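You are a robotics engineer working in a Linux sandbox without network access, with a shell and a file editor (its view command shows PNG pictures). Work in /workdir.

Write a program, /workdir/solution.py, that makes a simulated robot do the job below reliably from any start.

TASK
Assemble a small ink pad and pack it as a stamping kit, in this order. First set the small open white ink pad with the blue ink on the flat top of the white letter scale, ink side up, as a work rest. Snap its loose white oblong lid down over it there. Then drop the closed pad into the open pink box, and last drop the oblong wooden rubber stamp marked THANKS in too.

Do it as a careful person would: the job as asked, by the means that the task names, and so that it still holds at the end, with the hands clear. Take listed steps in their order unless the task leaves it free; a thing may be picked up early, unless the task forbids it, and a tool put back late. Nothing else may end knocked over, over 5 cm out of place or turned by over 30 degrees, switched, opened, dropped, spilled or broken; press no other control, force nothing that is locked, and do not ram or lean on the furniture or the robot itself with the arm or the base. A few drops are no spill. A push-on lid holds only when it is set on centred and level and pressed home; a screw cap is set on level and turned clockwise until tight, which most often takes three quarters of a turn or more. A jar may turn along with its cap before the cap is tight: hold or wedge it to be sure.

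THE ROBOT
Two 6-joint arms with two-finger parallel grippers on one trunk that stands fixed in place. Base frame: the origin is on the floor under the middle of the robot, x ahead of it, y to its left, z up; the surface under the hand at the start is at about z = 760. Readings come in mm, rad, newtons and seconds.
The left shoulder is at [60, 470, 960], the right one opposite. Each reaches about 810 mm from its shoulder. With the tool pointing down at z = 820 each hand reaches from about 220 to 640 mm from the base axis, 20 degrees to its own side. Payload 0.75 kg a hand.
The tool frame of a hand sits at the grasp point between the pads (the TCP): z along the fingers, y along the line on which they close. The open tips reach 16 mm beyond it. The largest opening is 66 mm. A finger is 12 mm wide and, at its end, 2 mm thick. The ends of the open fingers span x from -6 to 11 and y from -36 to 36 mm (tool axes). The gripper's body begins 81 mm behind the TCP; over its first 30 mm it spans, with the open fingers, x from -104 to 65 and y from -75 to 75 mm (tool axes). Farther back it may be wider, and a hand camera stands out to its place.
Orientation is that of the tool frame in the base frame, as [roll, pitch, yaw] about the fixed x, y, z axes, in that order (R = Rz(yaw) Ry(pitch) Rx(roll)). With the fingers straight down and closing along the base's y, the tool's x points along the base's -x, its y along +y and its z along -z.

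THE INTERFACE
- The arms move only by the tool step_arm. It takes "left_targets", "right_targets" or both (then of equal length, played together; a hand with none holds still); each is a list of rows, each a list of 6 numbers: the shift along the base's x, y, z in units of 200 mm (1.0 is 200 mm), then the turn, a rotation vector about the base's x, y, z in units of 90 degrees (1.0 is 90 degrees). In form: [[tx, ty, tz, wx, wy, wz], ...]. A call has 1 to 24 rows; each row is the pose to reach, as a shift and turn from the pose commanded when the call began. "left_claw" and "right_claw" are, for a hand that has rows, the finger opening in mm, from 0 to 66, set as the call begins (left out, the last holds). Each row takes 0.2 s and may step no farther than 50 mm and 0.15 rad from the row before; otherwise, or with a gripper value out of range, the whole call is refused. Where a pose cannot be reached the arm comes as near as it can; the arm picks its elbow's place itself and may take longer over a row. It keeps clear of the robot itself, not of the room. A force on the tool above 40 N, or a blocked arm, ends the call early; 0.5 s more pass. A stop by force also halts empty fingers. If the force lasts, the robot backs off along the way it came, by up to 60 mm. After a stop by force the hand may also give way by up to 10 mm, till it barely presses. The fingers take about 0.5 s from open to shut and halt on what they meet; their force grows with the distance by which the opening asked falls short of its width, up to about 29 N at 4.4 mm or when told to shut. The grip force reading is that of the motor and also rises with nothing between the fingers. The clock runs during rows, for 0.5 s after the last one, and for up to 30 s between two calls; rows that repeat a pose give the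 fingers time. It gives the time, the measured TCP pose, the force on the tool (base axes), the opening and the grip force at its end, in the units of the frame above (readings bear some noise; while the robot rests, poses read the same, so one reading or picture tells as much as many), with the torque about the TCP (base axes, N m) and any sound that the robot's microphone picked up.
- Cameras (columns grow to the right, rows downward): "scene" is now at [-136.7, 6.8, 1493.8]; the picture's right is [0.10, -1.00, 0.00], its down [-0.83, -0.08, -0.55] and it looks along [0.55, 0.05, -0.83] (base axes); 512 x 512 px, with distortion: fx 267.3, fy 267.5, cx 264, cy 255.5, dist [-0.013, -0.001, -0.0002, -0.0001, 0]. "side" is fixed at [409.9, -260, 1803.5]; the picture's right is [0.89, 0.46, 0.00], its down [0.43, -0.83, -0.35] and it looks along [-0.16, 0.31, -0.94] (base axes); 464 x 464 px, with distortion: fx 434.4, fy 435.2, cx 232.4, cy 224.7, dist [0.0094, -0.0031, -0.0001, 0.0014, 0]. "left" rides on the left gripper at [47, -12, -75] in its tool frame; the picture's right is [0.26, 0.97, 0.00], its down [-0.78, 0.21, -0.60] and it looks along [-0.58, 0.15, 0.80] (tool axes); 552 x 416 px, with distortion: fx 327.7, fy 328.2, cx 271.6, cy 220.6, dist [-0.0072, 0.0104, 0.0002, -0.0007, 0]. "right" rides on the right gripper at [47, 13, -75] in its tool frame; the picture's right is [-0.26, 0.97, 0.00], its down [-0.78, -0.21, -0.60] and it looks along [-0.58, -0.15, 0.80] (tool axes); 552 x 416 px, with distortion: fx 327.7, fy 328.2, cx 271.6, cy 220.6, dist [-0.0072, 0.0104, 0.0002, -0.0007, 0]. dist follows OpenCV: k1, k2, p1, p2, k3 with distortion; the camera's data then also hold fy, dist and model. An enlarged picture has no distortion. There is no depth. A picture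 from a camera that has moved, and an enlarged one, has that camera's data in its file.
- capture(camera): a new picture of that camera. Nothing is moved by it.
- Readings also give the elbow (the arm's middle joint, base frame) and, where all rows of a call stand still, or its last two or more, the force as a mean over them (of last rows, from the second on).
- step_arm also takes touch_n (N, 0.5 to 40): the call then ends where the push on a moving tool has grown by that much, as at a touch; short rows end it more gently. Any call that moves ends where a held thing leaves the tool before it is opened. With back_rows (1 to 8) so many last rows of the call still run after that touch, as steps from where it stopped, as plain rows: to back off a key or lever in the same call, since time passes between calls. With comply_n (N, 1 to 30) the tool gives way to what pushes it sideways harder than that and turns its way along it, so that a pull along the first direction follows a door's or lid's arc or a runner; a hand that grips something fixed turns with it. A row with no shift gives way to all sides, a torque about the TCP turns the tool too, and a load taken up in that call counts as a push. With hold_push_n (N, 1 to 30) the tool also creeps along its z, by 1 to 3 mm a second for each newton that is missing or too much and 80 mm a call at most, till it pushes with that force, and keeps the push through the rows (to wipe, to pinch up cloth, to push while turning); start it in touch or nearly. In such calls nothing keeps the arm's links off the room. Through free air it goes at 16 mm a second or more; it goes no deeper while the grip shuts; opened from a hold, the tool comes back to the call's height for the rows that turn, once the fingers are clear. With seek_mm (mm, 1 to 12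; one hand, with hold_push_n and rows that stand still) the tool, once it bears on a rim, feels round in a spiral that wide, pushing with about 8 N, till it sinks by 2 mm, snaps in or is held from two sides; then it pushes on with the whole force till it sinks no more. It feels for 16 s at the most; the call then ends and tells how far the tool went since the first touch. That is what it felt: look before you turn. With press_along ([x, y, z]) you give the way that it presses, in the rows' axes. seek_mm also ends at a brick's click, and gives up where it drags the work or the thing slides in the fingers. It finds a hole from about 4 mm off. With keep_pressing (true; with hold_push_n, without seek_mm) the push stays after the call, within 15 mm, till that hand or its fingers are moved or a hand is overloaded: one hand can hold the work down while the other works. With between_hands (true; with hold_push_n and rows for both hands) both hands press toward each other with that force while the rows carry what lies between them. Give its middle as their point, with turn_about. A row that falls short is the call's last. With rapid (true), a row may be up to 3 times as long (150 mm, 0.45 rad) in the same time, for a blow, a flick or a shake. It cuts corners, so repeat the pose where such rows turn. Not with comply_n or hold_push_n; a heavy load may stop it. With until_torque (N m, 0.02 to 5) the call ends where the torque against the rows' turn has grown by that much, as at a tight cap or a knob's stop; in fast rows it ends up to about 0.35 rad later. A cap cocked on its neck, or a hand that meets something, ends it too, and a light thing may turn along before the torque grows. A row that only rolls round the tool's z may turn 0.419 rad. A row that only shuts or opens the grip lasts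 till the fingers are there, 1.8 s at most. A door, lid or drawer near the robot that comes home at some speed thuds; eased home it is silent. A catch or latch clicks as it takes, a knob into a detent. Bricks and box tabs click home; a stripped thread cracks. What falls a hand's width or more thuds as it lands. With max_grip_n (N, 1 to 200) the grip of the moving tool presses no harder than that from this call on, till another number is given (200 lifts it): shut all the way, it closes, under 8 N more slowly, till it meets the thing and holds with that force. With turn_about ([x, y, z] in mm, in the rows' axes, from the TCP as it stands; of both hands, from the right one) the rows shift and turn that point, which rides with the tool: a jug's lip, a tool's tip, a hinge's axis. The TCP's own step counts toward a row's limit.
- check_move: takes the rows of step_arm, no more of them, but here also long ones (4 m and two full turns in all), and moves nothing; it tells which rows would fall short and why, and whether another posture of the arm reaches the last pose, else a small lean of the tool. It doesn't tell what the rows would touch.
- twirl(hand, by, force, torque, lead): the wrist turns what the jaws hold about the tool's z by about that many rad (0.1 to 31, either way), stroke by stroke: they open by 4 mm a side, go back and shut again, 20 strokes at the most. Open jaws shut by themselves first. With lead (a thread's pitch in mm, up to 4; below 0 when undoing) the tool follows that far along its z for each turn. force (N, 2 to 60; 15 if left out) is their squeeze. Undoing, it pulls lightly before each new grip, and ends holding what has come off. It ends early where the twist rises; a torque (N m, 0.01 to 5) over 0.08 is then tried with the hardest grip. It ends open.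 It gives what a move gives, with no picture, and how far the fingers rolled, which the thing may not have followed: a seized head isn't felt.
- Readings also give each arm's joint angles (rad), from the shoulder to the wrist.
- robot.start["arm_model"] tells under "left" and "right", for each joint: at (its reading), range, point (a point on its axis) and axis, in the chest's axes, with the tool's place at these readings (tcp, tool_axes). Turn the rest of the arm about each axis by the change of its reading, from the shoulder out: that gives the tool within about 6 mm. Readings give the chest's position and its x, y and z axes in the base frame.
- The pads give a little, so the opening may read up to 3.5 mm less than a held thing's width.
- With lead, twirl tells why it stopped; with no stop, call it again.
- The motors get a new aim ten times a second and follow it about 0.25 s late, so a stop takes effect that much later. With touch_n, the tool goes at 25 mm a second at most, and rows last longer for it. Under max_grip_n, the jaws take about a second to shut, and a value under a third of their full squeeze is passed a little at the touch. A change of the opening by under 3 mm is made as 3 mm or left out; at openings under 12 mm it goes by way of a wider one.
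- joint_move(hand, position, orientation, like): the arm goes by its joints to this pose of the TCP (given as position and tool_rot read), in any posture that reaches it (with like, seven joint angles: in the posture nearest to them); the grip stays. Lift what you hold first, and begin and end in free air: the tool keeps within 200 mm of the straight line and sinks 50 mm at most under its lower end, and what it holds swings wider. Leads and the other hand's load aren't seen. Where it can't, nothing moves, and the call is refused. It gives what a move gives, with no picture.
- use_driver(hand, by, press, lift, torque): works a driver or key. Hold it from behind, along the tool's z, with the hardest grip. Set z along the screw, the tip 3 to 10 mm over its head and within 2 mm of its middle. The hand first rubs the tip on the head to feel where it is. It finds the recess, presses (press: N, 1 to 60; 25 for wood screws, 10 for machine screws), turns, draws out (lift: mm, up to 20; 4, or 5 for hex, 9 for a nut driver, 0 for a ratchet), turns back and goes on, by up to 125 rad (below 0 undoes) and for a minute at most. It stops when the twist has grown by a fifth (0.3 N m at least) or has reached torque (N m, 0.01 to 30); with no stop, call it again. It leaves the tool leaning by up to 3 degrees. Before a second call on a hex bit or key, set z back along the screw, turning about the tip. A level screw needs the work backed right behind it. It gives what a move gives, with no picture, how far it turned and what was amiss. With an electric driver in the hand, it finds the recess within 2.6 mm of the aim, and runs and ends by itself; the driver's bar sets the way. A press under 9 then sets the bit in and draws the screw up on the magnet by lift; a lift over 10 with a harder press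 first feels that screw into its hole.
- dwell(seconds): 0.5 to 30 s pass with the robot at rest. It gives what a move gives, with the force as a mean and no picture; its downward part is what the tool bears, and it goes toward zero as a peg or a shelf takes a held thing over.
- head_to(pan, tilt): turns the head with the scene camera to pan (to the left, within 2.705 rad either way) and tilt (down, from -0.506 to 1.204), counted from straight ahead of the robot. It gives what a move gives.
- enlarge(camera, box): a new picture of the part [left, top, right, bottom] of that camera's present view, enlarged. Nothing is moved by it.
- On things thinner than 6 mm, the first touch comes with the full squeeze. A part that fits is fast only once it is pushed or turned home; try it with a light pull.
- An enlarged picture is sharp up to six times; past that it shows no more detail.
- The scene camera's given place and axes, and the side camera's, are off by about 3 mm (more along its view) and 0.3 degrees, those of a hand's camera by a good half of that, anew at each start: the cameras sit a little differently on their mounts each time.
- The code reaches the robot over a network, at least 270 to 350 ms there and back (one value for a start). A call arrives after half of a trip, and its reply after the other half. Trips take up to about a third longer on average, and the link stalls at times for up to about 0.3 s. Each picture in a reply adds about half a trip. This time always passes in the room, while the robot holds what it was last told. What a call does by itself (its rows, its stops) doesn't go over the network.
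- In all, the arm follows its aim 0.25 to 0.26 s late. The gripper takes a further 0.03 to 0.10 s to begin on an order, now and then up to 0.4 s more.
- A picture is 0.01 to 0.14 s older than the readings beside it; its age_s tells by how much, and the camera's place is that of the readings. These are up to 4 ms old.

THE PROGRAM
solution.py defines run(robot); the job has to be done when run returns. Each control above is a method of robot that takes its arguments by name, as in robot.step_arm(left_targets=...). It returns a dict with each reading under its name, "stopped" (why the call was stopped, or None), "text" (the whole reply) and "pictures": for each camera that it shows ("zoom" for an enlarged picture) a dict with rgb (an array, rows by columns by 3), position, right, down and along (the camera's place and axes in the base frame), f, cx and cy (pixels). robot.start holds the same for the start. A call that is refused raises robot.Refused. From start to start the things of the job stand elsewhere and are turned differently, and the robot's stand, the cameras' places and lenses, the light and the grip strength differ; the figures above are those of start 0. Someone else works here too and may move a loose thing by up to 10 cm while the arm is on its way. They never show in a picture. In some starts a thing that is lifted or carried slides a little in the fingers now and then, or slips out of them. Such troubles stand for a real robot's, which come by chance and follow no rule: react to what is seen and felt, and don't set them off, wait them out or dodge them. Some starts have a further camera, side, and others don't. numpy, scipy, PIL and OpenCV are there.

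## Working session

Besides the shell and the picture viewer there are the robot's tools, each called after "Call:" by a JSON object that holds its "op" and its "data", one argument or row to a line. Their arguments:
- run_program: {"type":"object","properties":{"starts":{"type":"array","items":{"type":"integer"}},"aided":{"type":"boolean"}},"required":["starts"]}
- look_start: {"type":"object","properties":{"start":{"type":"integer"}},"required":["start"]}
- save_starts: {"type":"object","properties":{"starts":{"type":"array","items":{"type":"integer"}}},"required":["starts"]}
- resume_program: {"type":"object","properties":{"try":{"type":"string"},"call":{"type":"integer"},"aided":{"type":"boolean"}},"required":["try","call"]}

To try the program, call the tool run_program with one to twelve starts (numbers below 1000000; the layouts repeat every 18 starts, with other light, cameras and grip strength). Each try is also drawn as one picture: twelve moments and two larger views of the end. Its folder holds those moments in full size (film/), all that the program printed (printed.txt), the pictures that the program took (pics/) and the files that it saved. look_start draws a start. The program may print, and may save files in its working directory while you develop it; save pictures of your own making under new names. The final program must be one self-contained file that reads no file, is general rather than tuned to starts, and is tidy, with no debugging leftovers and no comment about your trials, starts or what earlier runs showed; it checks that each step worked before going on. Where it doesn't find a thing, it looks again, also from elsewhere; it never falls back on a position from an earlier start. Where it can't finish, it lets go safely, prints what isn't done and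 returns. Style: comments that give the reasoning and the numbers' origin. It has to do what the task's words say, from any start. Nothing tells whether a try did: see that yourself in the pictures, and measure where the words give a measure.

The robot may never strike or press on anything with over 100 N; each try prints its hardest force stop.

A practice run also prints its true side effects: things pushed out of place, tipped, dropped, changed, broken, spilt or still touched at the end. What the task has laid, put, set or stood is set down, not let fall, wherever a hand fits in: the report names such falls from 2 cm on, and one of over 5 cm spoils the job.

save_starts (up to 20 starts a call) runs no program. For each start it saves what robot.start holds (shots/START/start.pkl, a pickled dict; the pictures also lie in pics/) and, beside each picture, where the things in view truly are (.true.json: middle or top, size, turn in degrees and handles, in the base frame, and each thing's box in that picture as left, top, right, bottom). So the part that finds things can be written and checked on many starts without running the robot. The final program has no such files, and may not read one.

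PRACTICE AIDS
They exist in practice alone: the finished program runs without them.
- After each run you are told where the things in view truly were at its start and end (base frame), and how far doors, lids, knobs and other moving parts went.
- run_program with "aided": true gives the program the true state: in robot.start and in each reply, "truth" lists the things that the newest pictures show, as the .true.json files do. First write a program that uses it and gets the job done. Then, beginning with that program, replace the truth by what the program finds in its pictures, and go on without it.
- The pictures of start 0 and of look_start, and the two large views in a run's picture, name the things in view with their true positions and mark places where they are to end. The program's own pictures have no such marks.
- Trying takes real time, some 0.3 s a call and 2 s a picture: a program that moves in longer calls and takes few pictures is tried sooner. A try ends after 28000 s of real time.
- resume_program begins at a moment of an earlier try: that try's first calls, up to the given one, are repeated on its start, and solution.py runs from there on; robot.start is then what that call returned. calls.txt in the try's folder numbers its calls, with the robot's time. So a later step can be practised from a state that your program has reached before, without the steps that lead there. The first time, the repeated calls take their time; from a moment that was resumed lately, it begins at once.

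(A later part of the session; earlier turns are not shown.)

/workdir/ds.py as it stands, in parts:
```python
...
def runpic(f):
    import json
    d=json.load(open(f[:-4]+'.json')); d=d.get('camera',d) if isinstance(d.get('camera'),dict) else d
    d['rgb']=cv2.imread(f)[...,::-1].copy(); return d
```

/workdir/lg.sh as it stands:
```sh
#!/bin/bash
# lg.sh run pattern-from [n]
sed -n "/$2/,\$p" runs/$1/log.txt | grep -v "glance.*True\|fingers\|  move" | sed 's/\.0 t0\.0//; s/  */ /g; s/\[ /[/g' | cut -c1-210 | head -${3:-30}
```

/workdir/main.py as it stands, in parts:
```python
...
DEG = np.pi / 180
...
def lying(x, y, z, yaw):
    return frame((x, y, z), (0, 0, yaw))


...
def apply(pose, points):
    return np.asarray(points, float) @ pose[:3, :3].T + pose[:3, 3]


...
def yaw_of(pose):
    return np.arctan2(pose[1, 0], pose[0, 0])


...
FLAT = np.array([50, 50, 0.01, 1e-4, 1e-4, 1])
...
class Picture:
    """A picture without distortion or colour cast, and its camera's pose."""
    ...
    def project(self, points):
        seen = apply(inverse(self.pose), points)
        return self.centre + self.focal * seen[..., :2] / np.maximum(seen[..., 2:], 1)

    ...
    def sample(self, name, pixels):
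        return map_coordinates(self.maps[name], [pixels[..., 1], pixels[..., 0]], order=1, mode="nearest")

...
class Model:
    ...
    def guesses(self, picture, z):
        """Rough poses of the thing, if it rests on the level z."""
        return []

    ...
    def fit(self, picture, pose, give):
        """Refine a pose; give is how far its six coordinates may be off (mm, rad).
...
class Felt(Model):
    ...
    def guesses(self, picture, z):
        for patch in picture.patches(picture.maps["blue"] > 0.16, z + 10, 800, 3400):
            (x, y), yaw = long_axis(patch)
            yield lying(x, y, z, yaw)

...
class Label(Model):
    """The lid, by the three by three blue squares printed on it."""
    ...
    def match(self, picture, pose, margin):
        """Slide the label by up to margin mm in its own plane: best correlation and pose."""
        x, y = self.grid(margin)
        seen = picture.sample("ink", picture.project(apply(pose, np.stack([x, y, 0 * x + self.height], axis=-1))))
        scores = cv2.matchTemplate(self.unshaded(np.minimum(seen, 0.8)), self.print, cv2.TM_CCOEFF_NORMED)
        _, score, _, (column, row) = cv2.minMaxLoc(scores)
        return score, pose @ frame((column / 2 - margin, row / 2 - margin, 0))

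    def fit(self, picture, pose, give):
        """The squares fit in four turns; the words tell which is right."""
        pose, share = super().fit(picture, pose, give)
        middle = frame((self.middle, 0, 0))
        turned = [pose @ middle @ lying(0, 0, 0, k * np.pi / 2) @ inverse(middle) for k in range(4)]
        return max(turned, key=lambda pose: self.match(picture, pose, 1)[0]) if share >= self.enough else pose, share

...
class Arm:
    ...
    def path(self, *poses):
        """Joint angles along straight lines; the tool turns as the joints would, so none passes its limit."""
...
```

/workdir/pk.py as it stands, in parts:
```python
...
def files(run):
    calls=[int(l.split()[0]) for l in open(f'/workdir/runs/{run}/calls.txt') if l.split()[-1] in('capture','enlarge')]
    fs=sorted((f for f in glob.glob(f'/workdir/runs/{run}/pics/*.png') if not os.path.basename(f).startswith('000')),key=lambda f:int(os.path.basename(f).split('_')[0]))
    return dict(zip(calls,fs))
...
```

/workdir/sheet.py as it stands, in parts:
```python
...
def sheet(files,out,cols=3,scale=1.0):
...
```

Call:
{"op": "run_program", "data": {
  "starts": [55,56,57,58,59,60,61,62,63,64,65,66],
  "aided": true
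}}

```text
start 55: the program ran to its end; ended at 499 s after 235 calls; force stops 0; side effects: none; picture: runs/023_start55/film.png
truly, at the start (base frame, mm): blue dye ink pad middle [436.0, 397.0, 767.0], turned -45.0 degrees; letter scale pan top [388.0, 170.0, 778.0], turned -90.0 degrees; gift box top [420.0, -128.0, 764.0], turned 177.0 degrees; wooden stamp middle [471.0, -322.0, 772.0], turned 165.0 degrees; letter scale tare button middle [284.0, 115.0, 779.0], slid to -0.0 (shut 0.0, open 2.0); letter scale middle [370.0, 170.0, 769.0], turned -90.0 degrees; gift box middle [420.0, -128.0, 808.0], turned 177.0 degrees; blue dye pad lid middle [460.0, 40.0, 766.0], turned -90.0 degrees; leaf folder flap middle [657.0, 239.0, 769.0], turned to -0.0 degrees (shut 0.0, open 178.0); leaf embossing folder middle [657.0, 239.0, 767.0], turned -59.0 degrees; pink dye pad lid middle [589.0, -207.0, 778.0], turned -66.0 degrees; pink dye ink pad middle [589.0, -207.0, 773.0], turned -66.0 degrees
truly, at the end (base frame, mm): blue dye ink pad middle [396.0, -127.0, 771.0], turned 178.0 degrees; letter scale pan top [388.0, 170.0, 778.0], turned -90.0 degrees; gift box top [420.0, -128.0, 764.0], turned 177.0 degrees; wooden stamp middle [440.0, -131.0, 776.0], turned 87.0 degrees; letter scale middle [370.0, 170.0, 769.0], turned -90.0 degrees; yellow blending tool middle [560.0, -355.0, 796.0], turned -90.0 degrees; clear top plate middle [382.0, 672.0, 761.0], turned -92.0 degrees; letter scale tare button middle [284.0, 115.0, 779.0], slid to -0.0 (shut 0.0, open 2.0); gift box middle [420.0, -128.0, 808.0], turned 177.0 degrees; blue dye pad lid middle [396.0, -127.0, 776.0], turned 178.0 degrees; peach card blank front middle [610.0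, 465.0, 764.0], turned to 2.4 degrees (shut 0.0, open 178.0); peach card blank middle [610.0, 465.0, 760.0], turned -92.0 degrees; pink blending tool middle [630.0, -355.0, 796.0], turned -90.0 degrees
truly, parts that move: letter scale tare button slides from 0 (shut) to 2 (open) mm: -0 at the start, -0 to -0 on the way, -0 at the end; leaf folder flap turns from 0 (shut) to 178 (open) degrees: -0 at the start, -0 to -0 on the way, -0 at the end; peach card blank front turns from 0 (shut) to 178 (open) degrees: 2.4 at the start, 2.4 to 2.4 on the way, 2.4 at the end; flower folder flap turns from 0 (shut) to 178 (open) degrees: -0 at the start, -0 to -0 on the way, -0 at the end; top paper chest drawer slides from 0 (shut) to 495 (open) mm: 0 at the start, 0 to 0 on the way, 0 at the end; dragonfly greeting card front turns from 0 (shut) to 178 (open) degrees: -0 at the start, -0 to -0 on the way, -0 at the end; orange card flap turns from 0 (shut) to 178 (open) degrees: -0 at the start, -0 to -0 on the way, -0 at the end
197 Setback: the stamp is not where it was
235 Done.

start 56: the program ran to its end; ended at 439 s after 216 calls; force stops 0; side effects: none; picture: runs/023_start56/film.png
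truly, at the start (base frame, mm): blue dye ink pad middle [271.0, 340.0, 767.0], turned 51.0 degrees; letter scale pan top [388.0, 170.0, 778.0], turned -90.0 degrees; gift box top [407.0, -111.0, 764.0], turned 93.0 degrees; wooden stamp middle [316.0, -297.0, 772.0], turned -44.0 degrees; gift box middle [407.0, -111.0, 808.0], turned 93.0 degrees; letter scale middle [370.0, 170.0, 769.0], turned -90.0 degrees; letter scale tare button middle [284.0, 115.0, 779.0], slid to -0.0 (shut 0.0, open 2.0); blue dye pad lid middle [460.0, 40.0, 766.0], turned -90.0 degrees; pink dye pad lid middle [589.0, -207.0, 778.0], turned -66.0 degrees; pink dye ink pad middle [589.0, -207.0, 773.0], turned -66.0 degrees; orange card flap middle [635.0, -75.0, 768.0], turned to -0.0 degrees (shut 0.0, open 178.0); leaf folder flap middle [657.0, 239.0, 769.0], turned to -0.0 degrees (shut 0.0, open 178.0); coral dye pad lid middle [606.0, -244.0, 778.0], turned -66.0 degrees; leaf embossing folder middle [657.0, 239.0, 767.0], turned -59.0 degrees; coral dye ink pad middle [606.0, -244.0, 773.0], turned -66.0 degrees; flower folder flap middle [689.0, 204.0, 774.0], turned to -0.0 degrees (shut 0.0, open 178.0)
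truly, at the end (base frame, mm): blue dye ink pad middle [406.0, -91.0, 771.0], turned -87.0 degrees; letter scale pan top [388.0, 170.0, 778.0], turned -90.0 degrees; gift box top [407.0, -111.0, 764.0], turned 93.0 degrees; wooden stamp middle [408.0, -135.0, 776.0], turned 4.0 degrees; yellow blending tool middle [560.0, -355.0, 796.0], turned -90.0 degrees; letter scale middle [370.0, 170.0, 769.0], turned -90.0 degrees; clear top plate middle [382.0, 672.0, 761.0], turned -92.0 degrees; letter scale tare button middle [284.0, 115.0, 779.0], slid to -0.0 (shut 0.0, open 2.0); gift box middle [407.0, -111.0, 808.0], turned 93.0 degrees; peach card blank front middle [610.0, 465.0, 764.0], turned to 2.4 degrees (shut 0.0, open 178.0); peach card blank middle [610.0, 465.0, 760.0], turned -92.0 degrees; pink blending tool middle [630.0, -355.0, 796.0], turned -90.0 degrees; blue dye pad lid middle [406.0, -91.0, 776.0], turned 93.0 degrees
truly, parts that move: letter scale tare button slides from 0 (shut) to 2 (open) mm: -0 at the start, -0 to -0 on the way, -0 at the end; orange card flap turns from 0 (shut) to 178 (open) degrees: -0 at the start, -0 to -0 on the way, -0 at the end; leaf folder flap turns from 0 (shut) to 178 (open) degrees: -0 at the start, -0 to -0 on the way, -0 at the end; flower folder flap turns from 0 (shut) to 178 (open) degrees: -0 at the start, -0 to -0 on the way, -0 at the end; peach card blank front turns from 0 (shut) to 178 (open) degrees: 2.4 at the start, 2.4 to 2.4 on the way, 2.4 at the end; dragonfly greeting card front turns from 0 (shut) to 178 (open) degrees: -0 at the start, -0 to -0 on the way, -0 at the end
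216 Done.

start 57: the program ran to its end; ended at 500 s after 249 calls; force stops 0; side effects: none; picture: runs/023_start57/film.png
truly, at the start (base frame, mm): blue dye ink pad middle [352.0, 318.0, 767.0], turned 19.0 degrees; letter scale pan top [438.0, 170.0, 778.0], turned -90.0 degrees; gift box top [446.0, -120.0, 764.0], turned 85.0 degrees; wooden stamp middle [377.0, -333.0, 772.0], turned -110.0 degrees; letter scale tare button middle [334.0, 115.0, 779.0], slid to -0.0 (shut 0.0, open 2.0); letter scale middle [420.0, 170.0, 769.0], turned -90.0 degrees; gift box middle [446.0, -120.0, 808.0], turned 85.0 degrees; blue dye pad lid middle [510.0, 40.0, 766.0], turned -90.0 degrees
truly, at the end (base frame, mm): blue dye ink pad middle [463.0, -122.0, 771.0], turned -9.0 degrees; letter scale pan top [438.0, 170.0, 778.0], turned -90.0 degrees; gift box top [445.0, -121.0, 764.0], turned 84.0 degrees; wooden stamp middle [418.0, -121.0, 776.0], turned -96.0 degrees; letter scale middle [420.0, 170.0, 769.0], turned -90.0 degrees; clear top plate middle [432.0, 672.0, 761.0], turned -92.0 degrees; letter scale tare button middle [334.0, 115.0, 779.0], slid to -0.0 (shut 0.0, open 2.0); gift box middle [445.0, -121.0, 808.0], turned 84.0 degrees; yellow blending tool middle [610.0, -355.0, 796.0], turned -90.0 degrees; blue dye pad lid middle [463.0, -122.0, 776.0], turned 171.0 degrees
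truly, parts that move: letter scale tare button slides from 0 (shut) to 2 (open) mm: -0 at the start, -0 to -0 on the way, -0 at the end; peach card blank front turns from 0 (shut) to 178 (open) degrees: 2.4 at the start, 2.4 to 2.4 on the way, 2.4 at the end; leaf folder flap turns from 0 (shut) to 178 (open) degrees: -0 at the start, -0 to -0 on the way, -0 at the end; flower folder flap turns from 0 (shut) to 178 (open) degrees: -0 at the start, -0 to -0 on the way, -0 at the end; dragonfly greeting card front turns from 0 (shut) to 178 (open) degrees: -0 at the start, -0 to -0 on the way, -0 at the end; orange card flap turns from 0 (shut) to 178 (open) degrees: -0 at the start, -0 to -0 on the way, -0 at the end
29 Setback: the left hand stopped in row 5 (left hand): the held thing left the tool; the commanded pose is now the measured one
249 Done.

start 58: the program ran to its end; ended at 462 s after 219 calls; force stops 0; side effects: none; picture: runs/023_start58/film.png
truly, at the start (base frame, mm): blue dye ink pad middle [426.0, 312.0, 767.0], turned -49.0 degrees; letter scale pan top [388.0, 120.0, 778.0], turned -90.0 degrees; gift box top [420.0, -216.0, 764.0], turned 75.0 degrees; wooden stamp middle [445.0, -427.0, 772.0], turned 87.0 degrees; letter scale middle [370.0, 120.0, 769.0], turned -90.0 degrees; letter scale tare button middle [284.0, 65.0, 779.0], slid to -0.0 (shut 0.0, open 2.0); blue dye pad lid middle [460.0, -10.0, 766.0], turned -90.0 degrees; gift box middle [420.0, -216.0, 808.0], turned 75.0 degrees; leaf folder flap middle [657.0, 189.0, 769.0], turned to -0.0 degrees (shut 0.0, open 178.0); leaf embossing folder middle [657.0, 189.0, 767.0], turned -59.0 degrees; flower folder flap middle [689.0, 154.0, 774.0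], turned to -0.0 degrees (shut 0.0, open 178.0); flower embossing folder middle [689.0, 154.0, 772.0], turned -68.0 degrees; pink dye pad lid middle [589.0, -257.0, 778.0], turned -66.0 degrees
truly, at the end (base frame, mm): blue dye ink pad middle [443.0, -224.0, 771.0], turned -15.0 degrees; letter scale pan top [388.0, 120.0, 778.0], turned -90.0 degrees; gift box top [419.0, -216.0, 764.0], turned 75.0 degrees; wooden stamp middle [398.0, -212.0, 776.0], turned 75.0 degrees; gift box middle [419.0, -216.0, 808.0], turned 75.0 degrees; clear top plate middle [382.0, 622.0, 761.0], turned -92.0 degrees; blue dye pad lid middle [443.0, -224.0, 776.0], turned -15.0 degrees; yellow blending tool middle [560.0, -405.0, 796.0], turned -90.0 degrees; letter scale middle [370.0, 120.0, 769.0], turned -90.0 degrees; peach card blank front middle [610.0, 415.0, 764.0], turned to 2.4 degrees (shut 0.0, open 178.0); pink blending tool middle [630.0, -405.0, 796.0], turned -90.0 degrees; peach card blank middle [610.0, 415.0, 760.0], turned -92.0 degrees; coral dye pad lid middle [606.0, -294.0, 778.0], turned -66.0 degrees; pink dye pad lid middle [589.0, -257.0, 778.0], turned -66.0 degrees; coral dye ink pad middle [606.0, -294.0, 773.0], turned -66.0 degrees; pink dye ink pad middle [589.0, -257.0, 773.0], turned -66.0 degrees
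truly, parts that move: letter scale tare button slides from 0 (shut) to 2 (open) mm: -0 at the start, -0 to -0 on the way, -0 at the end; leaf folder flap turns from 0 (shut) to 178 (open) degrees: -0 at the start, -0 to -0 on the way, -0 at the end; flower folder flap turns from 0 (shut) to 178 (open) degrees: -0 at the start, -0 to -0 on the way, -0 at the end; peach card blank front turns from 0 (shut) to 178 (open) degrees: 2.4 at the start, 2.4 to 2.4 on the way, 2.4 at the end; top paper chest drawer slides from 0 (shut) to 495 (open) mm: 0 at the start, 0 to 0 on the way, 0 at the end; dragonfly greeting card front turns from 0 (shut) to 178 (open) degrees: -0 at the start, -0 to -0 on the way, -0 at the end; orange card flap turns from 0 (shut) to 178 (open) degrees: -0 at the start, -0 to -0 on the way, -0 at the end; punch lever turns from 0 (shut) to 15 (open) degrees: -0 at the start, -0 to -0 on the way, -0 at the end
219 Done.

start 59: the program ran to its end; ended at 425 s after 222 calls; force stops 0; side effects: none; picture: runs/023_start59/film.png
truly, at the start (base frame, mm): blue dye ink pad middle [378.0, 326.0, 767.0], turned 90.0 degrees; letter scale pan top [388.0, 170.0, 778.0], turned -90.0 degrees; gift box top [353.0, -64.0, 764.0], turned 175.0 degrees; wooden stamp middle [254.0, -243.0, 772.0], turned -172.0 degrees; gift box middle [353.0, -64.0, 808.0], turned 175.0 degrees; letter scale tare button middle [284.0, 115.0, 779.0], slid to -0.0 (shut 0.0, open 2.0); blue dye pad lid middle [460.0, 40.0, 766.0], turned -90.0 degrees; letter scale middle [370.0, 170.0, 769.0], turned -90.0 degrees; pink dye pad lid middle [589.0, -207.0, 778.0], turned -66.0 degrees; pink dye ink pad middle [589.0, -207.0, 773.0], turned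 -66.0 degrees; coral dye pad lid middle [606.0, -244.0, 778.0], turned -66.0 degrees; coral dye ink pad middle [606.0, -244.0, 773.0], turned -66.0 degrees; orange card flap middle [635.0, -75.0, 768.0], turned to -0.0 degrees (shut 0.0, open 178.0); yellow blending tool middle [560.0, -355.0, 796.0], turned -90.0 degrees; orange greeting card middle [677.0, -88.0, 767.0], turned -111.0 degrees
truly, at the end (base frame, mm): blue dye ink pad middle [373.0, -65.0, 771.0], turned -9.0 degrees; letter scale pan top [388.0, 170.0, 778.0], turned -90.0 degrees; gift box top [353.0, -64.0, 764.0], turned 175.0 degrees; wooden stamp middle [329.0, -62.0, 776.0], turned -94.0 degrees; letter scale middle [370.0, 170.0, 769.0], turned -90.0 degrees; yellow blending tool middle [560.0, -355.0, 796.0], turned -90.0 degrees; clear top plate middle [382.0, 672.0, 761.0], turned -92.0 degrees; letter scale tare button middle [284.0, 115.0, 779.0], slid to -0.0 (shut 0.0, open 2.0); peach card blank front middle [610.0, 465.0, 764.0], turned to 2.4 degrees (shut 0.0, open 178.0); peach card blank middle [610.0, 465.0, 760.0], turned -92.0 degrees; pink blending tool middle [630.0, -355.0, 796.0], turned -90.0 degrees; gift box middle [353.0, -64.0, 808.0], turned 175.0 degrees
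truly, parts that move: letter scale tare button slides from 0 (shut) to 2 (open) mm: -0 at the start, -0 to -0 on the way, -0 at the end; orange card flap turns from 0 (shut) to 178 (open) degrees: -0 at the start, -0 to -0 on the way, -0 at the end; peach card blank front turns from 0 (shut) to 178 (open) degrees: 2.4 at the start, 2.4 to 2.4 on the way, 2.4 at the end; leaf folder flap turns from 0 (shut) to 178 (open) degrees: -0 at the start, -0 to -0 on the way, -0 at the end; flower folder flap turns from 0 (shut) to 178 (open) degrees: -0 at the start, -0 to -0 on the way, -0 at the end; dragonfly greeting card front turns from 0 (shut) to 178 (open) degrees: -0 at the start, -0 to -0 on the way, -0 at the end
47 Setback: no hand gets at the lid
222 Done.

start 60: the program ran to its end; ended at 1807 s after 861 calls; force stops 0; side effects: none; picture: runs/023_start60/film.png
truly, at the start (base frame, mm): blue dye ink pad middle [413.0, 441.0, 767.0], turned -110.0 degrees; letter scale pan top [388.0, 170.0, 778.0], turned -90.0 degrees; gift box top [328.0, -99.0, 764.0], turned 82.0 degrees; wooden stamp middle [346.0, -316.0, 772.0], turned -121.0 degrees; gift box middle [328.0, -99.0, 808.0], turned 82.0 degrees; letter scale middle [370.0, 170.0, 769.0], turned -90.0 degrees; letter scale tare button middle [284.0, 115.0, 779.0], slid to -0.0 (shut 0.0, open 2.0); blue dye pad lid middle [460.0, 40.0, 766.0], turned -90.0 degrees; leaf folder flap middle [657.0, 239.0, 769.0], turned to -0.0 degrees (shut 0.0, open 178.0); leaf embossing folder middle [657.0, 239.0, 767.0], turned -59.0 degrees; flower folder flap middle [689.0, 204.0, 774.0], turned to -0.0 degrees (shut 0.0, open 178.0); flower embossing folder middle [689.0, 204.0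, 772.0], turned -68.0 degrees; pink dye pad lid middle [589.0, -207.0, 778.0], turned -66.0 degrees; pink dye ink pad middle [589.0, -207.0, 773.0], turned -66.0 degrees; leaf folder sleeve middle [684.0, 255.0, 768.0], turned -59.0 degrees; orange card flap middle [635.0, -75.0, 768.0], turned to -0.0 degrees (shut 0.0, open 178.0)
truly, at the end (base frame, mm): blue dye ink pad middle [396.0, 174.0, 785.0], turned -133.0 degrees; letter scale pan top [388.0, 170.0, 778.0], turned -90.0 degrees; gift box top [328.0, -99.0, 764.0], turned 82.0 degrees; wooden stamp middle [346.0, -316.0, 772.0], turned -121.0 degrees; blue dye pad lid middle [477.0, 324.0, 766.0], turned -69.0 degrees; letter scale middle [370.0, 170.0, 769.0], turned -90.0 degrees; yellow blending tool middle [560.0, -355.0, 796.0], turned -90.0 degrees; clear top plate middle [382.0, 672.0, 761.0], turned -92.0 degrees; letter scale tare button middle [284.0, 115.0, 779.0], slid to -0.0 (shut 0.0, open 2.0); gift box middle [328.0, -99.0, 808.0], turned 82.0 degrees; peach card blank front middle [610.0, 465.0, 764.0], turned to 2.4 degrees (shut 0.0, open 178.0); peach card blank middle [610.0, 465.0, 760.0], turned -92.0 degrees; pink blending tool middle [630.0, -355.0, 796.0], turned -90.0 degrees
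truly, parts that move: letter scale tare button slides from 0 (shut) to 2 (open) mm: -0 at the start, -0 to -0 on the way, -0 at the end; leaf folder flap turns from 0 (shut) to 178 (open) degrees: -0 at the start, -0 to -0 on the way, -0 at the end; flower folder flap turns from 0 (shut) to 178 (open) degrees: -0 at the start, -0 to -0 on the way, -0 at the end; orange card flap turns from 0 (shut) to 178 (open) degrees: -0 at the start, -0 to -0 on the way, -0 at the end; peach card blank front turns from 0 (shut) to 178 (open) degrees: 2.4 at the start, 2.4 to 2.4 on the way, 2.4 at the end; top paper chest drawer slides from 0 (shut) to 495 (open) mm: 0 at the start, 0 to 0 on the way, 0 at the end; second paper chest drawer slides from 0 (shut) to 495 (open) mm: 0 at the start, 0 to 0 on the way, 0 at the end; dragonfly greeting card front turns from 0 (shut) to 178 (open) degrees: -0 at the start, -0 to -0 on the way, -0 at the end
112 Setback: not to be seen: lid
156 Setback: not to be seen: lid
200 Setback: not to be seen: lid
244 Setback: not to be seen: lid
288 Setback: not to be seen: lid
332 Setback: not to be seen: lid
376 Setback: not to be seen: lid
420 Setback: not to be seen: lid
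464 Setback: not to be seen: lid
508 Setback: not to be seen: lid
552 Setback: not to be seen: lid
596 Setback: not to be seen: lid
640 Setback: not to be seen: lid
684 Setback: not to be seen: lid
728 Setback: not to be seen: lid
772 Setback: not to be seen: lid
816 Setback: not to be seen: lid
860 Setback: not to be seen: lid
861 Not done: snap the lid on; drop the closed pad into the box; drop the stamp into the box

start 61: the program ran to its end; ended at 357 s after 190 calls; force stops 0; side effects: none; picture: runs/023_start61/film.png
truly, at the start (base frame, mm): blue dye ink pad middle [362.0, 439.0, 767.0], turned 171.0 degrees; letter scale pan top [388.0, 220.0, 778.0], turned -90.0 degrees; gift box top [376.0, -42.0, 764.0], turned -47.0 degrees; wooden stamp middle [336.0, -317.0, 772.0], turned -29.0 degrees; gift box middle [376.0, -42.0, 808.0], turned -47.0 degrees; letter scale tare button middle [284.0, 165.0, 779.0], slid to -0.0 (shut 0.0, open 2.0); letter scale middle [370.0, 220.0, 769.0], turned -90.0 degrees; blue dye pad lid middle [460.0, 90.0, 766.0], turned -90.0 degrees; pink dye pad lid middle [589.0, -157.0, 778.0], turned -66.0 degrees; pink dye ink pad middle [589.0, -157.0, 773.0], turned -66.0 degrees; coral dye pad lid middle [606.0, -194.0, 778.0], turned -66.0 degrees; coral dye ink pad middle [606.0, -194.0, 773.0], turned -66.0 degrees; orange card flap middle [635.0, -25.0, 768.0], turned to -0.0 degrees (shut 0.0, open 178.0)
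truly, at the end (base frame, mm): blue dye ink pad middle [388.0, -55.0, 771.0], turned 133.0 degrees; letter scale pan top [388.0, 220.0, 778.0], turned -90.0 degrees; gift box top [376.0, -42.0, 764.0], turned -47.0 degrees; wooden stamp middle [361.0, -27.0, 776.0], turned 43.0 degrees; letter scale middle [370.0, 220.0, 769.0], turned -90.0 degrees; letter scale tare button middle [284.0, 165.0, 779.0], slid to -0.0 (shut 0.0, open 2.0); yellow blending tool middle [560.0, -305.0, 796.0], turned -90.0 degrees; clear top plate middle [382.0, 722.0, 761.0], turned -92.0 degrees; blue cleaning cloth middle [358.0, -742.0, 761.0], its own corners [[251.0, -645.0, 761.0], [259.0, -843.0, 761.0], [458.0, -835.0, 761.0], [450.0, -638.0, 761.0]], 100% lying open; cream card panel middle [595.0, -535.0, 760.0], turned -87.0 degrees; peach card blank front middle [610.0, 515.0, 764.0], turned to 2.4 degrees (shut 0.0, open 178.0); peach card blank middle [610.0, 515.0, 760.0], turned -92.0 degrees
truly, parts that move: letter scale tare button slides from 0 (shut) to 2 (open) mm: -0 at the start, -0 to -0 on the way, -0 at the end; orange card flap turns from 0 (shut) to 178 (open) degrees: -0 at the start, -0 to -0 on the way, -0 at the end; peach card blank front turns from 0 (shut) to 178 (open) degrees: 2.4 at the start, 2.4 to 2.4 on the way, 2.4 at the end; leaf folder flap turns from 0 (shut) to 178 (open) degrees: -0 at the start, -0 to -0 on the way, -0 at the end; flower folder flap turns from 0 (shut) to 178 (open) degrees: -0 at the start, -0 to -0 on the way, -0 at the end; top paper chest drawer slides from 0 (shut) to 495 (open) mm: 0 at the start, 0 to 0 on the way, 0 at the end; dragonfly greeting card front turns from 0 (shut) to 178 (open) degrees: -0 at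 the start, -0 to -0 on the way, -0 at the end; top tool chest drawer slides from 0 (shut) to 495 (open) mm: 0 at the start, 0 to 0 on the way, 0 at the end
190 Done.

start 62: the program ran to its end; ended at 383 s after 190 calls; force stops 0; side effects: none; picture: runs/023_start62/film.png
truly, at the start (base frame, mm): blue dye ink pad middle [441.0, 412.0, 767.0], turned -168.0 degrees; letter scale pan top [388.0, 170.0, 778.0], turned -90.0 degrees; gift box top [321.0, -55.0, 764.0], turned -94.0 degrees; wooden stamp middle [331.0, -362.0, 772.0], turned 61.0 degrees; letter scale middle [370.0, 170.0, 769.0], turned -90.0 degrees; gift box middle [321.0, -55.0, 808.0], turned -94.0 degrees; blue dye pad lid middle [460.0, 40.0, 766.0], turned -90.0 degrees; leaf folder flap middle [657.0, 239.0, 769.0], turned to -0.0 degrees (shut 0.0, open 178.0); leaf embossing folder middle [657.0, 239.0, 767.0], turned -59.0 degrees
truly, at the end (base frame, mm): blue dye ink pad middle [318.0, -74.0, 771.0], turned -94.0 degrees; letter scale pan top [388.0, 170.0, 778.0], turned -90.0 degrees; gift box top [321.0, -55.0, 764.0], turned -94.0 degrees; wooden stamp middle [324.0, -31.0, 776.0], turned -4.0 degrees; letter scale middle [370.0, 170.0, 769.0], turned -90.0 degrees; yellow blending tool middle [560.0, -355.0, 796.0], turned -90.0 degrees; clear top plate middle [382.0, 672.0, 761.0], turned -92.0 degrees; peach card blank front middle [610.0, 465.0, 764.0], turned to 2.4 degrees (shut 0.0, open 178.0); pink blending tool middle [630.0, -355.0, 796.0], turned -90.0 degrees; blue dye pad lid middle [318.0, -74.0, 776.0], turned -94.0 degrees; peach card blank middle [610.0, 465.0, 760.0], turned -92.0 degrees; gift box middle [321.0, -55.0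, 808.0], turned -94.0 degrees
truly, parts that move: leaf folder flap turns from 0 (shut) to 178 (open) degrees: -0 at the start, -0 to -0 on the way, -0 at the end; peach card blank front turns from 0 (shut) to 178 (open) degrees: 2.4 at the start, 2.4 to 2.4 on the way, 2.4 at the end; letter scale tare button slides from 0 (shut) to 2 (open) mm: -0 at the start, -0 to -0 on the way, -0 at the end; top paper chest drawer slides from 0 (shut) to 495 (open) mm: 0 at the start, 0 to 0 on the way, 0 at the end; flower folder flap turns from 0 (shut) to 178 (open) degrees: -0 at the start, -0 to -0 on the way, -0 at the end; dragonfly greeting card front turns from 0 (shut) to 178 (open) degrees: -0 at the start, -0 to -0 on the way, -0 at the end; orange card flap turns from 0 (shut) to 178 (open) degrees: -0 at the start, -0 to -0 on the way, -0 at the end
190 Done.

start 63: the program ran to its end; ended at 377 s after 188 calls; force stops 0; side effects: none; picture: runs/023_start63/film.png
truly, at the start (base frame, mm): blue dye ink pad middle [438.0, 296.0, 767.0], turned 80.0 degrees; letter scale pan top [388.0, 170.0, 778.0], turned -90.0 degrees; gift box top [336.0, -76.0, 764.0], turned 173.0 degrees; wooden stamp middle [383.0, -307.0, 772.0], turned -98.0 degrees; gift box middle [336.0, -76.0, 808.0], turned 173.0 degrees; letter scale tare button middle [284.0, 115.0, 779.0], slid to -0.0 (shut 0.0, open 2.0); letter scale middle [370.0, 170.0, 769.0], turned -90.0 degrees; blue dye pad lid middle [460.0, 40.0, 766.0], turned -90.0 degrees; pink dye pad lid middle [589.0, -207.0, 778.0], turned -66.0 degrees; pink dye ink pad middle [589.0, -207.0, 773.0], turned -66.0 degrees; coral dye pad lid middle [606.0, -244.0, 778.0], turned -66.0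 degrees; yellow blending tool middle [560.0, -355.0, 796.0], turned -90.0 degrees; coral dye ink pad middle [606.0, -244.0, 773.0], turned -66.0 degrees; orange card flap middle [635.0, -75.0, 768.0], turned to -0.0 degrees (shut 0.0, open 178.0); pink blending tool middle [630.0, -355.0, 796.0], turned -90.0 degrees
truly, at the end (base frame, mm): blue dye ink pad middle [318.0, -90.0, 771.0], turned 85.0 degrees; letter scale pan top [388.0, 170.0, 778.0], turned -90.0 degrees; gift box top [336.0, -76.0, 764.0], turned 173.0 degrees; wooden stamp middle [338.0, -51.0, 776.0], turned 175.0 degrees; letter scale middle [370.0, 170.0, 769.0], turned -90.0 degrees; yellow blending tool middle [560.0, -355.0, 796.0], turned -90.0 degrees; clear top plate middle [382.0, 672.0, 761.0], turned -92.0 degrees; letter scale tare button middle [284.0, 115.0, 779.0], slid to -0.0 (shut 0.0, open 2.0); blue dye pad lid middle [318.0, -90.0, 776.0], turned -95.0 degrees; gift box middle [336.0, -76.0, 808.0], turned 173.0 degrees; peach card blank front middle [610.0, 465.0, 764.0], turned to 2.4 degrees (shut 0.0, open 178.0); peach card blank middle [610.0, 465.0, 760.0], turned -92.0 degrees; pink blending tool middle [630.0, -355.0, 796.0], turned -90.0 degrees
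truly, parts that move: letter scale tare button slides from 0 (shut) to 2 (open) mm: -0 at the start, -0 to -0 on the way, -0 at the end; orange card flap turns from 0 (shut) to 178 (open) degrees: -0 at the start, -0 to -0 on the way, -0 at the end; peach card blank front turns from 0 (shut) to 178 (open) degrees: 2.4 at the start, 2.4 to 2.4 on the way, 2.4 at the end; leaf folder flap turns from 0 (shut) to 178 (open) degrees: -0 at the start, -0 to -0 on the way, -0 at the end; flower folder flap turns from 0 (shut) to 178 (open) degrees: -0 at the start, -0 to -0 on the way, -0 at the end; dragonfly greeting card front turns from 0 (shut) to 178 (open) degrees: -0 at the start, -0 to -0 on the way, -0 at the end
188 Done.

start 64: the program ran to its end; ended at 377 s after 184 calls; force stops 0; side effects: none; picture: runs/023_start64/film.png
truly, at the start (base frame, mm): blue dye ink pad middle [435.0, 377.0, 767.0], turned -26.0 degrees; letter scale pan top [388.0, 170.0, 778.0], turned -90.0 degrees; gift box top [310.0, -80.0, 764.0], turned -104.0 degrees; wooden stamp middle [318.0, -232.0, 772.0], turned 111.0 degrees; gift box middle [310.0, -80.0, 808.0], turned -104.0 degrees; blue dye pad lid middle [460.0, 40.0, 766.0], turned -90.0 degrees; letter scale tare button middle [284.0, 115.0, 779.0], slid to -0.0 (shut 0.0, open 2.0); letter scale middle [370.0, 170.0, 769.0], turned -90.0 degrees; pink dye pad lid middle [589.0, -207.0, 778.0], turned -66.0 degrees; pink dye ink pad middle [589.0, -207.0, 773.0], turned -66.0 degrees; coral dye pad lid middle [606.0, -244.0, 778.0], turned -66.0 degrees; orange card flap middle [635.0, -75.0, 768.0], turned to -0.0 degrees (shut 0.0, open 178.0); coral dye ink pad middle [606.0, -244.0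, 773.0], turned -66.0 degrees; yellow blending tool middle [560.0, -355.0, 796.0], turned -90.0 degrees; orange greeting card middle [677.0, -88.0, 767.0], turned -111.0 degrees
truly, at the end (base frame, mm): blue dye ink pad middle [328.0, -84.0, 771.0], turned 163.0 degrees; letter scale pan top [388.0, 170.0, 778.0], turned -90.0 degrees; gift box top [310.0, -80.0, 764.0], turned -104.0 degrees; wooden stamp middle [285.0, -75.0, 776.0], turned 75.0 degrees; yellow blending tool middle [560.0, -355.0, 796.0], turned -90.0 degrees; letter scale middle [370.0, 170.0, 769.0], turned -90.0 degrees; clear top plate middle [382.0, 672.0, 761.0], turned -92.0 degrees; letter scale tare button middle [284.0, 115.0, 779.0], slid to -0.0 (shut 0.0, open 2.0); gift box middle [310.0, -80.0, 808.0], turned -104.0 degrees; pink blending tool middle [630.0, -355.0, 796.0], turned -90.0 degrees; blue dye pad lid middle [328.0, -84.0, 776.0], turned 163.0 degrees; peach card blank front middle [610.0, 465.0, 764.0], turned to 2.4 degrees (shut 0.0, open 178.0); peach card blank middle [610.0, 465.0, 760.0], turned -92.0 degrees; cream card panel middle [595.0, -585.0, 760.0], turned -87.0 degrees; coral dye pad lid middle [606.0, -244.0, 778.0], turned -66.0 degrees
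truly, parts that move: letter scale tare button slides from 0 (shut) to 2 (open) mm: -0 at the start, -0 to -0 on the way, -0 at the end; orange card flap turns from 0 (shut) to 178 (open) degrees: -0 at the start, -0 to -0 on the way, -0 at the end; peach card blank front turns from 0 (shut) to 178 (open) degrees: 2.4 at the start, 2.4 to 2.4 on the way, 2.4 at the end; leaf folder flap turns from 0 (shut) to 178 (open) degrees: -0 at the start, -0 to -0 on the way, -0 at the end; flower folder flap turns from 0 (shut) to 178 (open) degrees: -0 at the start, -0 to -0 on the way, -0 at the end; top paper chest drawer slides from 0 (shut) to 495 (open) mm: 0 at the start, 0 to 0 on the way, 0 at the end; dragonfly greeting card front turns from 0 (shut) to 178 (open) degrees: -0 at the start, -0 to -0 on the way, -0 at the end
184 Done.

start 65: the program crashed; ended at 136 s after 77 calls; force stops 0; side effects: dye blue is still touched; dye blue/cap is still touched; picture: runs/023_start65/film.png
truly, at the start (base frame, mm): blue dye ink pad middle [347.0, 337.0, 767.0], turned 61.0 degrees; letter scale pan top [388.0, 170.0, 778.0], turned -90.0 degrees; gift box top [388.0, -90.0, 764.0], turned 27.0 degrees; wooden stamp middle [444.0, -258.0, 772.0], turned 98.0 degrees; letter scale tare button middle [284.0, 115.0, 779.0], slid to -0.0 (shut 0.0, open 2.0); letter scale middle [370.0, 170.0, 769.0], turned -90.0 degrees; gift box middle [388.0, -90.0, 808.0], turned 27.0 degrees; blue dye pad lid middle [460.0, 40.0, 766.0], turned -90.0 degrees; leaf folder flap middle [657.0, 239.0, 769.0], turned to -0.0 degrees (shut 0.0, open 178.0); leaf embossing folder middle [657.0, 239.0, 767.0], turned -59.0 degrees; pink dye pad lid middle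 [589.0, -207.0, 778.0], turned -66.0 degrees
truly, at the end (base frame, mm): blue dye ink pad middle [386.0, 170.0, 785.0], turned 48.0 degrees; letter scale pan top [388.0, 170.0, 778.0], turned -90.0 degrees; gift box top [388.0, -90.0, 764.0], turned 27.0 degrees; wooden stamp middle [444.0, -258.0, 772.0], turned 98.0 degrees; blue dye pad lid middle [386.0, 170.0, 790.0], turned 48.0 degrees; letter scale middle [370.0, 170.0, 769.0], turned -90.0 degrees; letter scale tare button middle [284.0, 115.0, 779.0], slid to -0.0 (shut 0.0, open 2.0); gift box middle [388.0, -90.0, 808.0], turned 27.0 degrees; leaf folder flap middle [657.0, 239.0, 769.0], turned to -0.0 degrees (shut 0.0, open 178.0); leaf embossing folder middle [657.0, 239.0, 767.0], turned -59.0 degrees; flower folder flap middle [689.0, 204.0, 774.0], turned to -0.0 degrees (shut 0.0, open 178.0); flower embossing folder middle [689.0, 204.0, 772.0], turned -68.0 degrees; leaf folder sleeve middle [684.0, 255.0, 768.0], turned -59.0 degrees; dragonfly greeting card front middle [696.0, 49.0, 771.0], turned to -0.0 degrees (shut 0.0, open 178.0); dragonfly greeting card middle [696.0, 49.0, 769.0], turned -85.0 degrees; orange card flap middle [635.0, -75.0, 768.0], turned to -0.0 degrees (shut 0.0, open 178.0)
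truly, parts that move: letter scale tare button slides from 0 (shut) to 2 (open) mm: -0 at the start, -0 to -0 on the way, -0 at the end; leaf folder flap turns from 0 (shut) to 178 (open) degrees: -0 at the start, -0 to -0 on the way, -0 at the end; peach card blank front turns from 0 (shut) to 178 (open) degrees: 2.4 at the start, 2.4 to 2.4 on the way, 2.4 at the end; flower folder flap turns from 0 (shut) to 178 (open) degrees: -0 at the start, -0 to -0 on the way, -0 at the end; dragonfly greeting card front turns from 0 (shut) to 178 (open) degrees: -0 at the start, -0 to -0 on the way, -0 at the end; orange card flap turns from 0 (shut) to 178 (open) degrees: -0 at the start, -0 to -0 on the way, -0 at the end
76 Setback: no hand gets to the place
Traceback (most recent call last):
  File "/workdir/wrap.py", line 54, in run
    try: main.run(Proxy(robot))
         ~~~~~~~~^^^^^^^^^^^^^^
  File "/workdir/main.py", line 1260, in run
    if job.left_to_do() and job.attempt(job.clear_hands):
                            ~~~~~~~~~~~^^^^^^^^^^^^^^^^^
  File "/workdir/main.py", line 1249, in attempt
    action()
    ~~~~~~^^
  File "/workdir/main.py", line 1155, in clear_hands
    self.put_back(arm)
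    ~~~~~~~~~~~~~^^^^^
  File "/workdir/main.py", line 1141, in put_back
    goal = bench.plan_set(arm, bench.resting(arm.held, arm.held.pose), [bench.pad] * self.covered)
                                                                       ~~~~~~~~~~~~^~~~~~~~~~~~~~
TypeError: can't multiply sequence by non-int of type 'numpy.bool'

start 66: the program ran to its end; ended at 438 s after 213 calls; force stops 0; side effects: none; picture: runs/023_start66/film.png
truly, at the start (base frame, mm): blue dye ink pad middle [356.0, 300.0, 767.0], turned 64.0 degrees; letter scale pan top [388.0, 120.0, 778.0], turned -90.0 degrees; gift box top [414.0, -174.0, 764.0], turned -156.0 degrees; wooden stamp middle [359.0, -415.0, 772.0], turned 163.0 degrees; letter scale tare button middle [284.0, 65.0, 779.0], slid to -0.0 (shut 0.0, open 2.0); letter scale middle [370.0, 120.0, 769.0], turned -90.0 degrees; gift box middle [414.0, -174.0, 808.0], turned -156.0 degrees; blue dye pad lid middle [460.0, -10.0, 766.0], turned -90.0 degrees
truly, at the end (base frame, mm): blue dye ink pad middle [403.0, -153.0, 771.0], turned -67.0 degrees; letter scale pan top [388.0, 120.0, 778.0], turned -90.0 degrees; gift box top [414.0, -174.0, 764.0], turned -156.0 degrees; wooden stamp middle [421.0, -193.0, 776.0], turned -156.0 degrees; clear top plate middle [382.0, 622.0, 761.0], turned -92.0 degrees; gift box middle [414.0, -174.0, 808.0], turned -156.0 degrees; yellow blending tool middle [560.0, -405.0, 796.0], turned -90.0 degrees; blue dye pad lid middle [403.0, -153.0, 776.0], turned 113.0 degrees; letter scale middle [370.0, 120.0, 769.0], turned -90.0 degrees; pink blending tool middle [630.0, -405.0, 796.0], turned -90.0 degrees; peach card blank front middle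 [610.0, 415.0, 764.0], turned to 2.4 degrees (shut 0.0, open 178.0); peach card blank middle [610.0, 415.0, 760.0], turned -92.0 degrees; coral dye pad lid middle [606.0, -294.0, 778.0], turned -66.0 degrees; pink dye pad lid middle [589.0, -257.0, 778.0], turned -66.0 degrees; letter scale tare button middle [284.0, 65.0, 779.0], slid to -0.0 (shut 0.0, open 2.0); coral dye ink pad middle [606.0, -294.0, 773.0], turned -66.0 degrees
truly, parts that move: letter scale tare button slides from 0 (shut) to 2 (open) mm: -0 at the start, -0 to -0 on the way, -0 at the end; peach card blank front turns from 0 (shut) to 178 (open) degrees: 2.4 at the start, 2.4 to 2.4 on the way, 2.4 at the end; leaf folder flap turns from 0 (shut) to 178 (open) degrees: -0 at the start, -0 to -0 on the way, -0 at the end; flower folder flap turns from 0 (shut) to 178 (open) degrees: -0 at the start, -0 to -0 on the way, -0 at the end; dragonfly greeting card front turns from 0 (shut) to 178 (open) degrees: -0 at the start, -0 to -0 on the way, -0 at the end; orange card flap turns from 0 (shut) to 178 (open) degrees: -0 at the start, -0 to -0 on the way, -0 at the end
213 Done.
```

```bash
cd /workdir
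./lg.sh 023_start60 "TAKE.*lid" 12; echo; ./lg.sh 023_start65 "TAKE.*lid" 24 | cut -c1-190; echo; grep -B8 -A12 "no hand gets at" runs/023_start59/log.txt | grep "lid\|box" | cut -c1-150 | head -8
```

```text
[46 64s] TAKE left lid
[51 87s] look lid True 1 [461.1 33.1 760. ] y-0.2 t0.0 err [10.7 7.6 -6.5][3.3 1.8 0.5] new [12.9 5.5 0.4][0.9 -0.3 0.1] j5 0.88 sh [1.0, 1.0] TRUE [460.0, 40.0] z760.0 y-90.0 t0
[54 91s] look lid True 1 [461.1 34. 760. ] y-0.4 t0.0 err [10.7 8.7 -6.2][3.4 1.9 0.6] new [0.1 -0.1 1. ][0.1 0.2 0. ] j5 0.82 sh [1.0, 1.0] TRUE [460.0, 40.0] z760.0 y-90.0 t0
[57 96s] lower 2 [-0.5 2.1 -1.5][0.1 0.3 0.2] F [3. -7. 5.]
[58 97s] PUT_DOWN left 
[61 116s] grip lid [0.6 2. 0. ][-0.1 0.3 0. ] [4.1 -0.1 17.6] sh [1.0, 1.0] [477.9 323.4 779. ] y20.1 t0.5 TRUE [473.0, 329.0] z777.0 y-70.0 t1
[63 120s] lower 2 [1.9 -1. 0.8][-0.1 -0.6 0.4] F [3. -2. 9.]
[69 142s] WORK
[74 142s] glance lid False [482. 319. 760.] y20.4 t0.0 TRUE [477.0, 324.0] z760.0 y-69.0 t0
[112 233s] SEARCH lid False [482. 319. 760.] y20.4 t0.0 TRUE [477.0, 324.0] z760.0 y-69.0 t0
[112 233s] PRINT Setback: not to be seen: lid
[113 236s] WORK

[46 62s] TAKE left lid
[52 90s] look lid True 1 [460.9 43.2 760. ] y-0.4 t0.0 err [1.9 1.8 -2.7][-0.2 0. 3.3] new [-6.8 -1.4 -1.5][0.1 0.7 -0.2] j5 1.32 sh [1.0, 1.0] TRUE [460.0, 40.0] z760.0 y-90.0 t0
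[55 94s] look lid True 1 [460.9 42.6 760. ] y-0.4 t0.0 err [1.7 1.8 -2.6][-0.2 0. 3.3] new [-0. -0. 0.][0. -0. -0.] j5 1.18 sh [1.0, 1.0] TRUE [460.0, 40.0] z760.0 y-90.0 t0
[58 99s] lower 2 [0.3 -1.6 4. ][-0. 0. -0.2] F [17. -16. -4.]
[59 100s] lower 1 [0.1 1.6 -2. ][0.1 0.1 -0.2] F [-17. 15. 4.]
[60 102s] SNAP_LID left
[65 118s] grip lid [-0.2 -1.6 -3.8][-4.9 0.1 0.5] [3.2 -0.3 14.9] sh [1.0, 1.0] [366.9 109.8 805. ] y137.3 t4.7 TRUE [366.0, 108.0] z803.0 y48.0 t5
[66 118s] look ink pad True 1 [389.5 172.5 778. ] y-42.1 t0.0 err [2.8 1.7 -1.7][-0.4 -1.4 3.1] new [2. 0.5 0.8][0.1 -0.9 -0. ] j5 1.09 sh [0.95, 0.95] TRUE [387.0, 170.0] z778.0 y48.0 t0
[66 118s] SEAT_LID left
[68 123s] grip lid [-0. 0. 0.][-0.1 -0. -0. ] [3.2 -0.3 14.9] sh [1.0, 1.0] [390.4 173.5 803.3] y138.1 t0.4 TRUE [388.0, 171.0] z803.0 y49.0 t0
[73 130s] lower 2 [-0.5 -0.6 3.2][-0. -0. -0.1] F [4. -4. 5.]
[75 133s] ! heard: snap
[76 135s] press 2 [-0.7 0.6 -2.1][-0.1 0. 0.1] F [-3. 1. 6.]
[76 135s] PRINT Setback: no hand gets to the place
[77 136s] Traceback (most recent call last):
 File "/workdir/wrap.py", line 54, in run
 try: main.run(Proxy(robot))
 ~~~~~~~~^^^^^^^^^^^^^^
 File "/workdir/main.py", line 1260, in run
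 if job.left_to_do() and job.attempt(job.clear_hands):
 ~~~~~~~~~~~^^^^^^^^^^^^^^^^^
 File "/workdir/main.py", line 1249, in attempt
 action()
 ~~~~~~^^

[43 65s]  glance box True [355.9 -68.7 760. ] y-4.6 t0.0 TRUE [353.0, -64.0] z760.0 y175.0 t0
[46 65s]  glance lid True [460.1  34.  760. ] y-0.3 t0.0 
[47 65s] PRINT Setback: no hand gets at the lid
[49 65s]  glance box True [355.7 -68.9 760. ] y-4.6 t0.0 TRUE [353.0, -64.0] z760.0 y175.0 t0
[52 65s]  glance lid True [460.  34. 760.] y-0.1 t0.0 
[53 65s] TAKE left lid
[58 90s]  look lid True 1 [460.  34. 760.] y-0.1 t0.0 err [ 1.5 -2.4 -0.5][-1.1  2.2  1.2] new [4.5 3.  0.6][ 0.3 -0.  -0.3] j5 1.11 sh [1.0, 1.0] TRU
[62 96s]  look lid True 1 [459.6  34.2 760. ] y-0.1 t0.0 err [ 1.8 -1.7 -0.1][-1.2  2.1  1.4] new [0.  0.1 0.7][-0.1  0.  -0. ] j5 1.00 sh [1.0, 1.0] 
```

```bash
cd /workdir && export OMP_NUM_THREADS=1 && python3 - <<'E'
import sys; sys.path.insert(0,'/workdir')
from main import *
import ds,pk,sheet
np.set_printoptions(precision=2,suppress=True,linewidth=200)
L=Label(12); F=pk.files('023_start60')
print({k:v.split('/')[-1] for k,v in F.items() if 73<k<90})
p=Picture(ds.runpic(F[74])); g=lying(482,319,760,20.4*DEG)
for guess in [g,*L.guesses(p,760)]:
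    pose,share=L.fit(p,guess,FLAT)
    sq=p.project(apply(pose,L.sides.reshape(9,8,3).mean(axis=1)))
    print(guess[:2,3],pose[:3,3],round(yaw_of(pose)/DEG),round(share,2),p.sample('blue',sq),p.sample('ink',sq),round(L.match(p,pose,1)[0],2))
ks=[k for k in F if 73<k<90]
sheet.sheet([F[74],F[ks[4]],F[ks[5]]],'pics/a.png',3,0.9)
E
```

```text
{74: '092_zoom.png', 75: '093_zoom.png', 76: '094_zoom.png', 77: '095_zoom.png', 78: '096_zoom.png', 80: '099_left.png', 81: '100_zoom.png', 84: '104_left.png', 85: '105_zoom.png', 89: '110_left.png'}
[482. 319.] [477.91 317.18 760.  ] 21 0.44 [0.05 0.06 0.07 0.03 0.03 0.04 0.01 0.02 0.02] [-0.04 -0.02  0.   -0.1  -0.09 -0.06 -0.13 -0.12 -0.11] 0.83
[725.65 311.19] [725.67 310.57 760.  ] -150 0.34 [0.1  0.11 0.13 0.11 0.1  0.1  0.01 0.01 0.01] [0.55 0.57 0.6  0.53 0.5  0.52 0.45 0.48 0.45] 0.47
[726.22 310.88] [725.67 310.57 760.  ] -150 0.34 [0.1  0.11 0.13 0.11 0.1  0.1  0.01 0.01 0.01] [0.55 0.57 0.6  0.53 0.5  0.52 0.45 0.48 0.45] 0.47
[744.37 569.9 ] [744.35 569.87 760.  ] 95 0.12 [0.04 0.06 0.08 0.17 0.1  0.09 0.11 0.1  0.1 ] [0.83 0.81 0.8  0.88 0.87 0.83 0.92 0.89 0.82] 0.43
```

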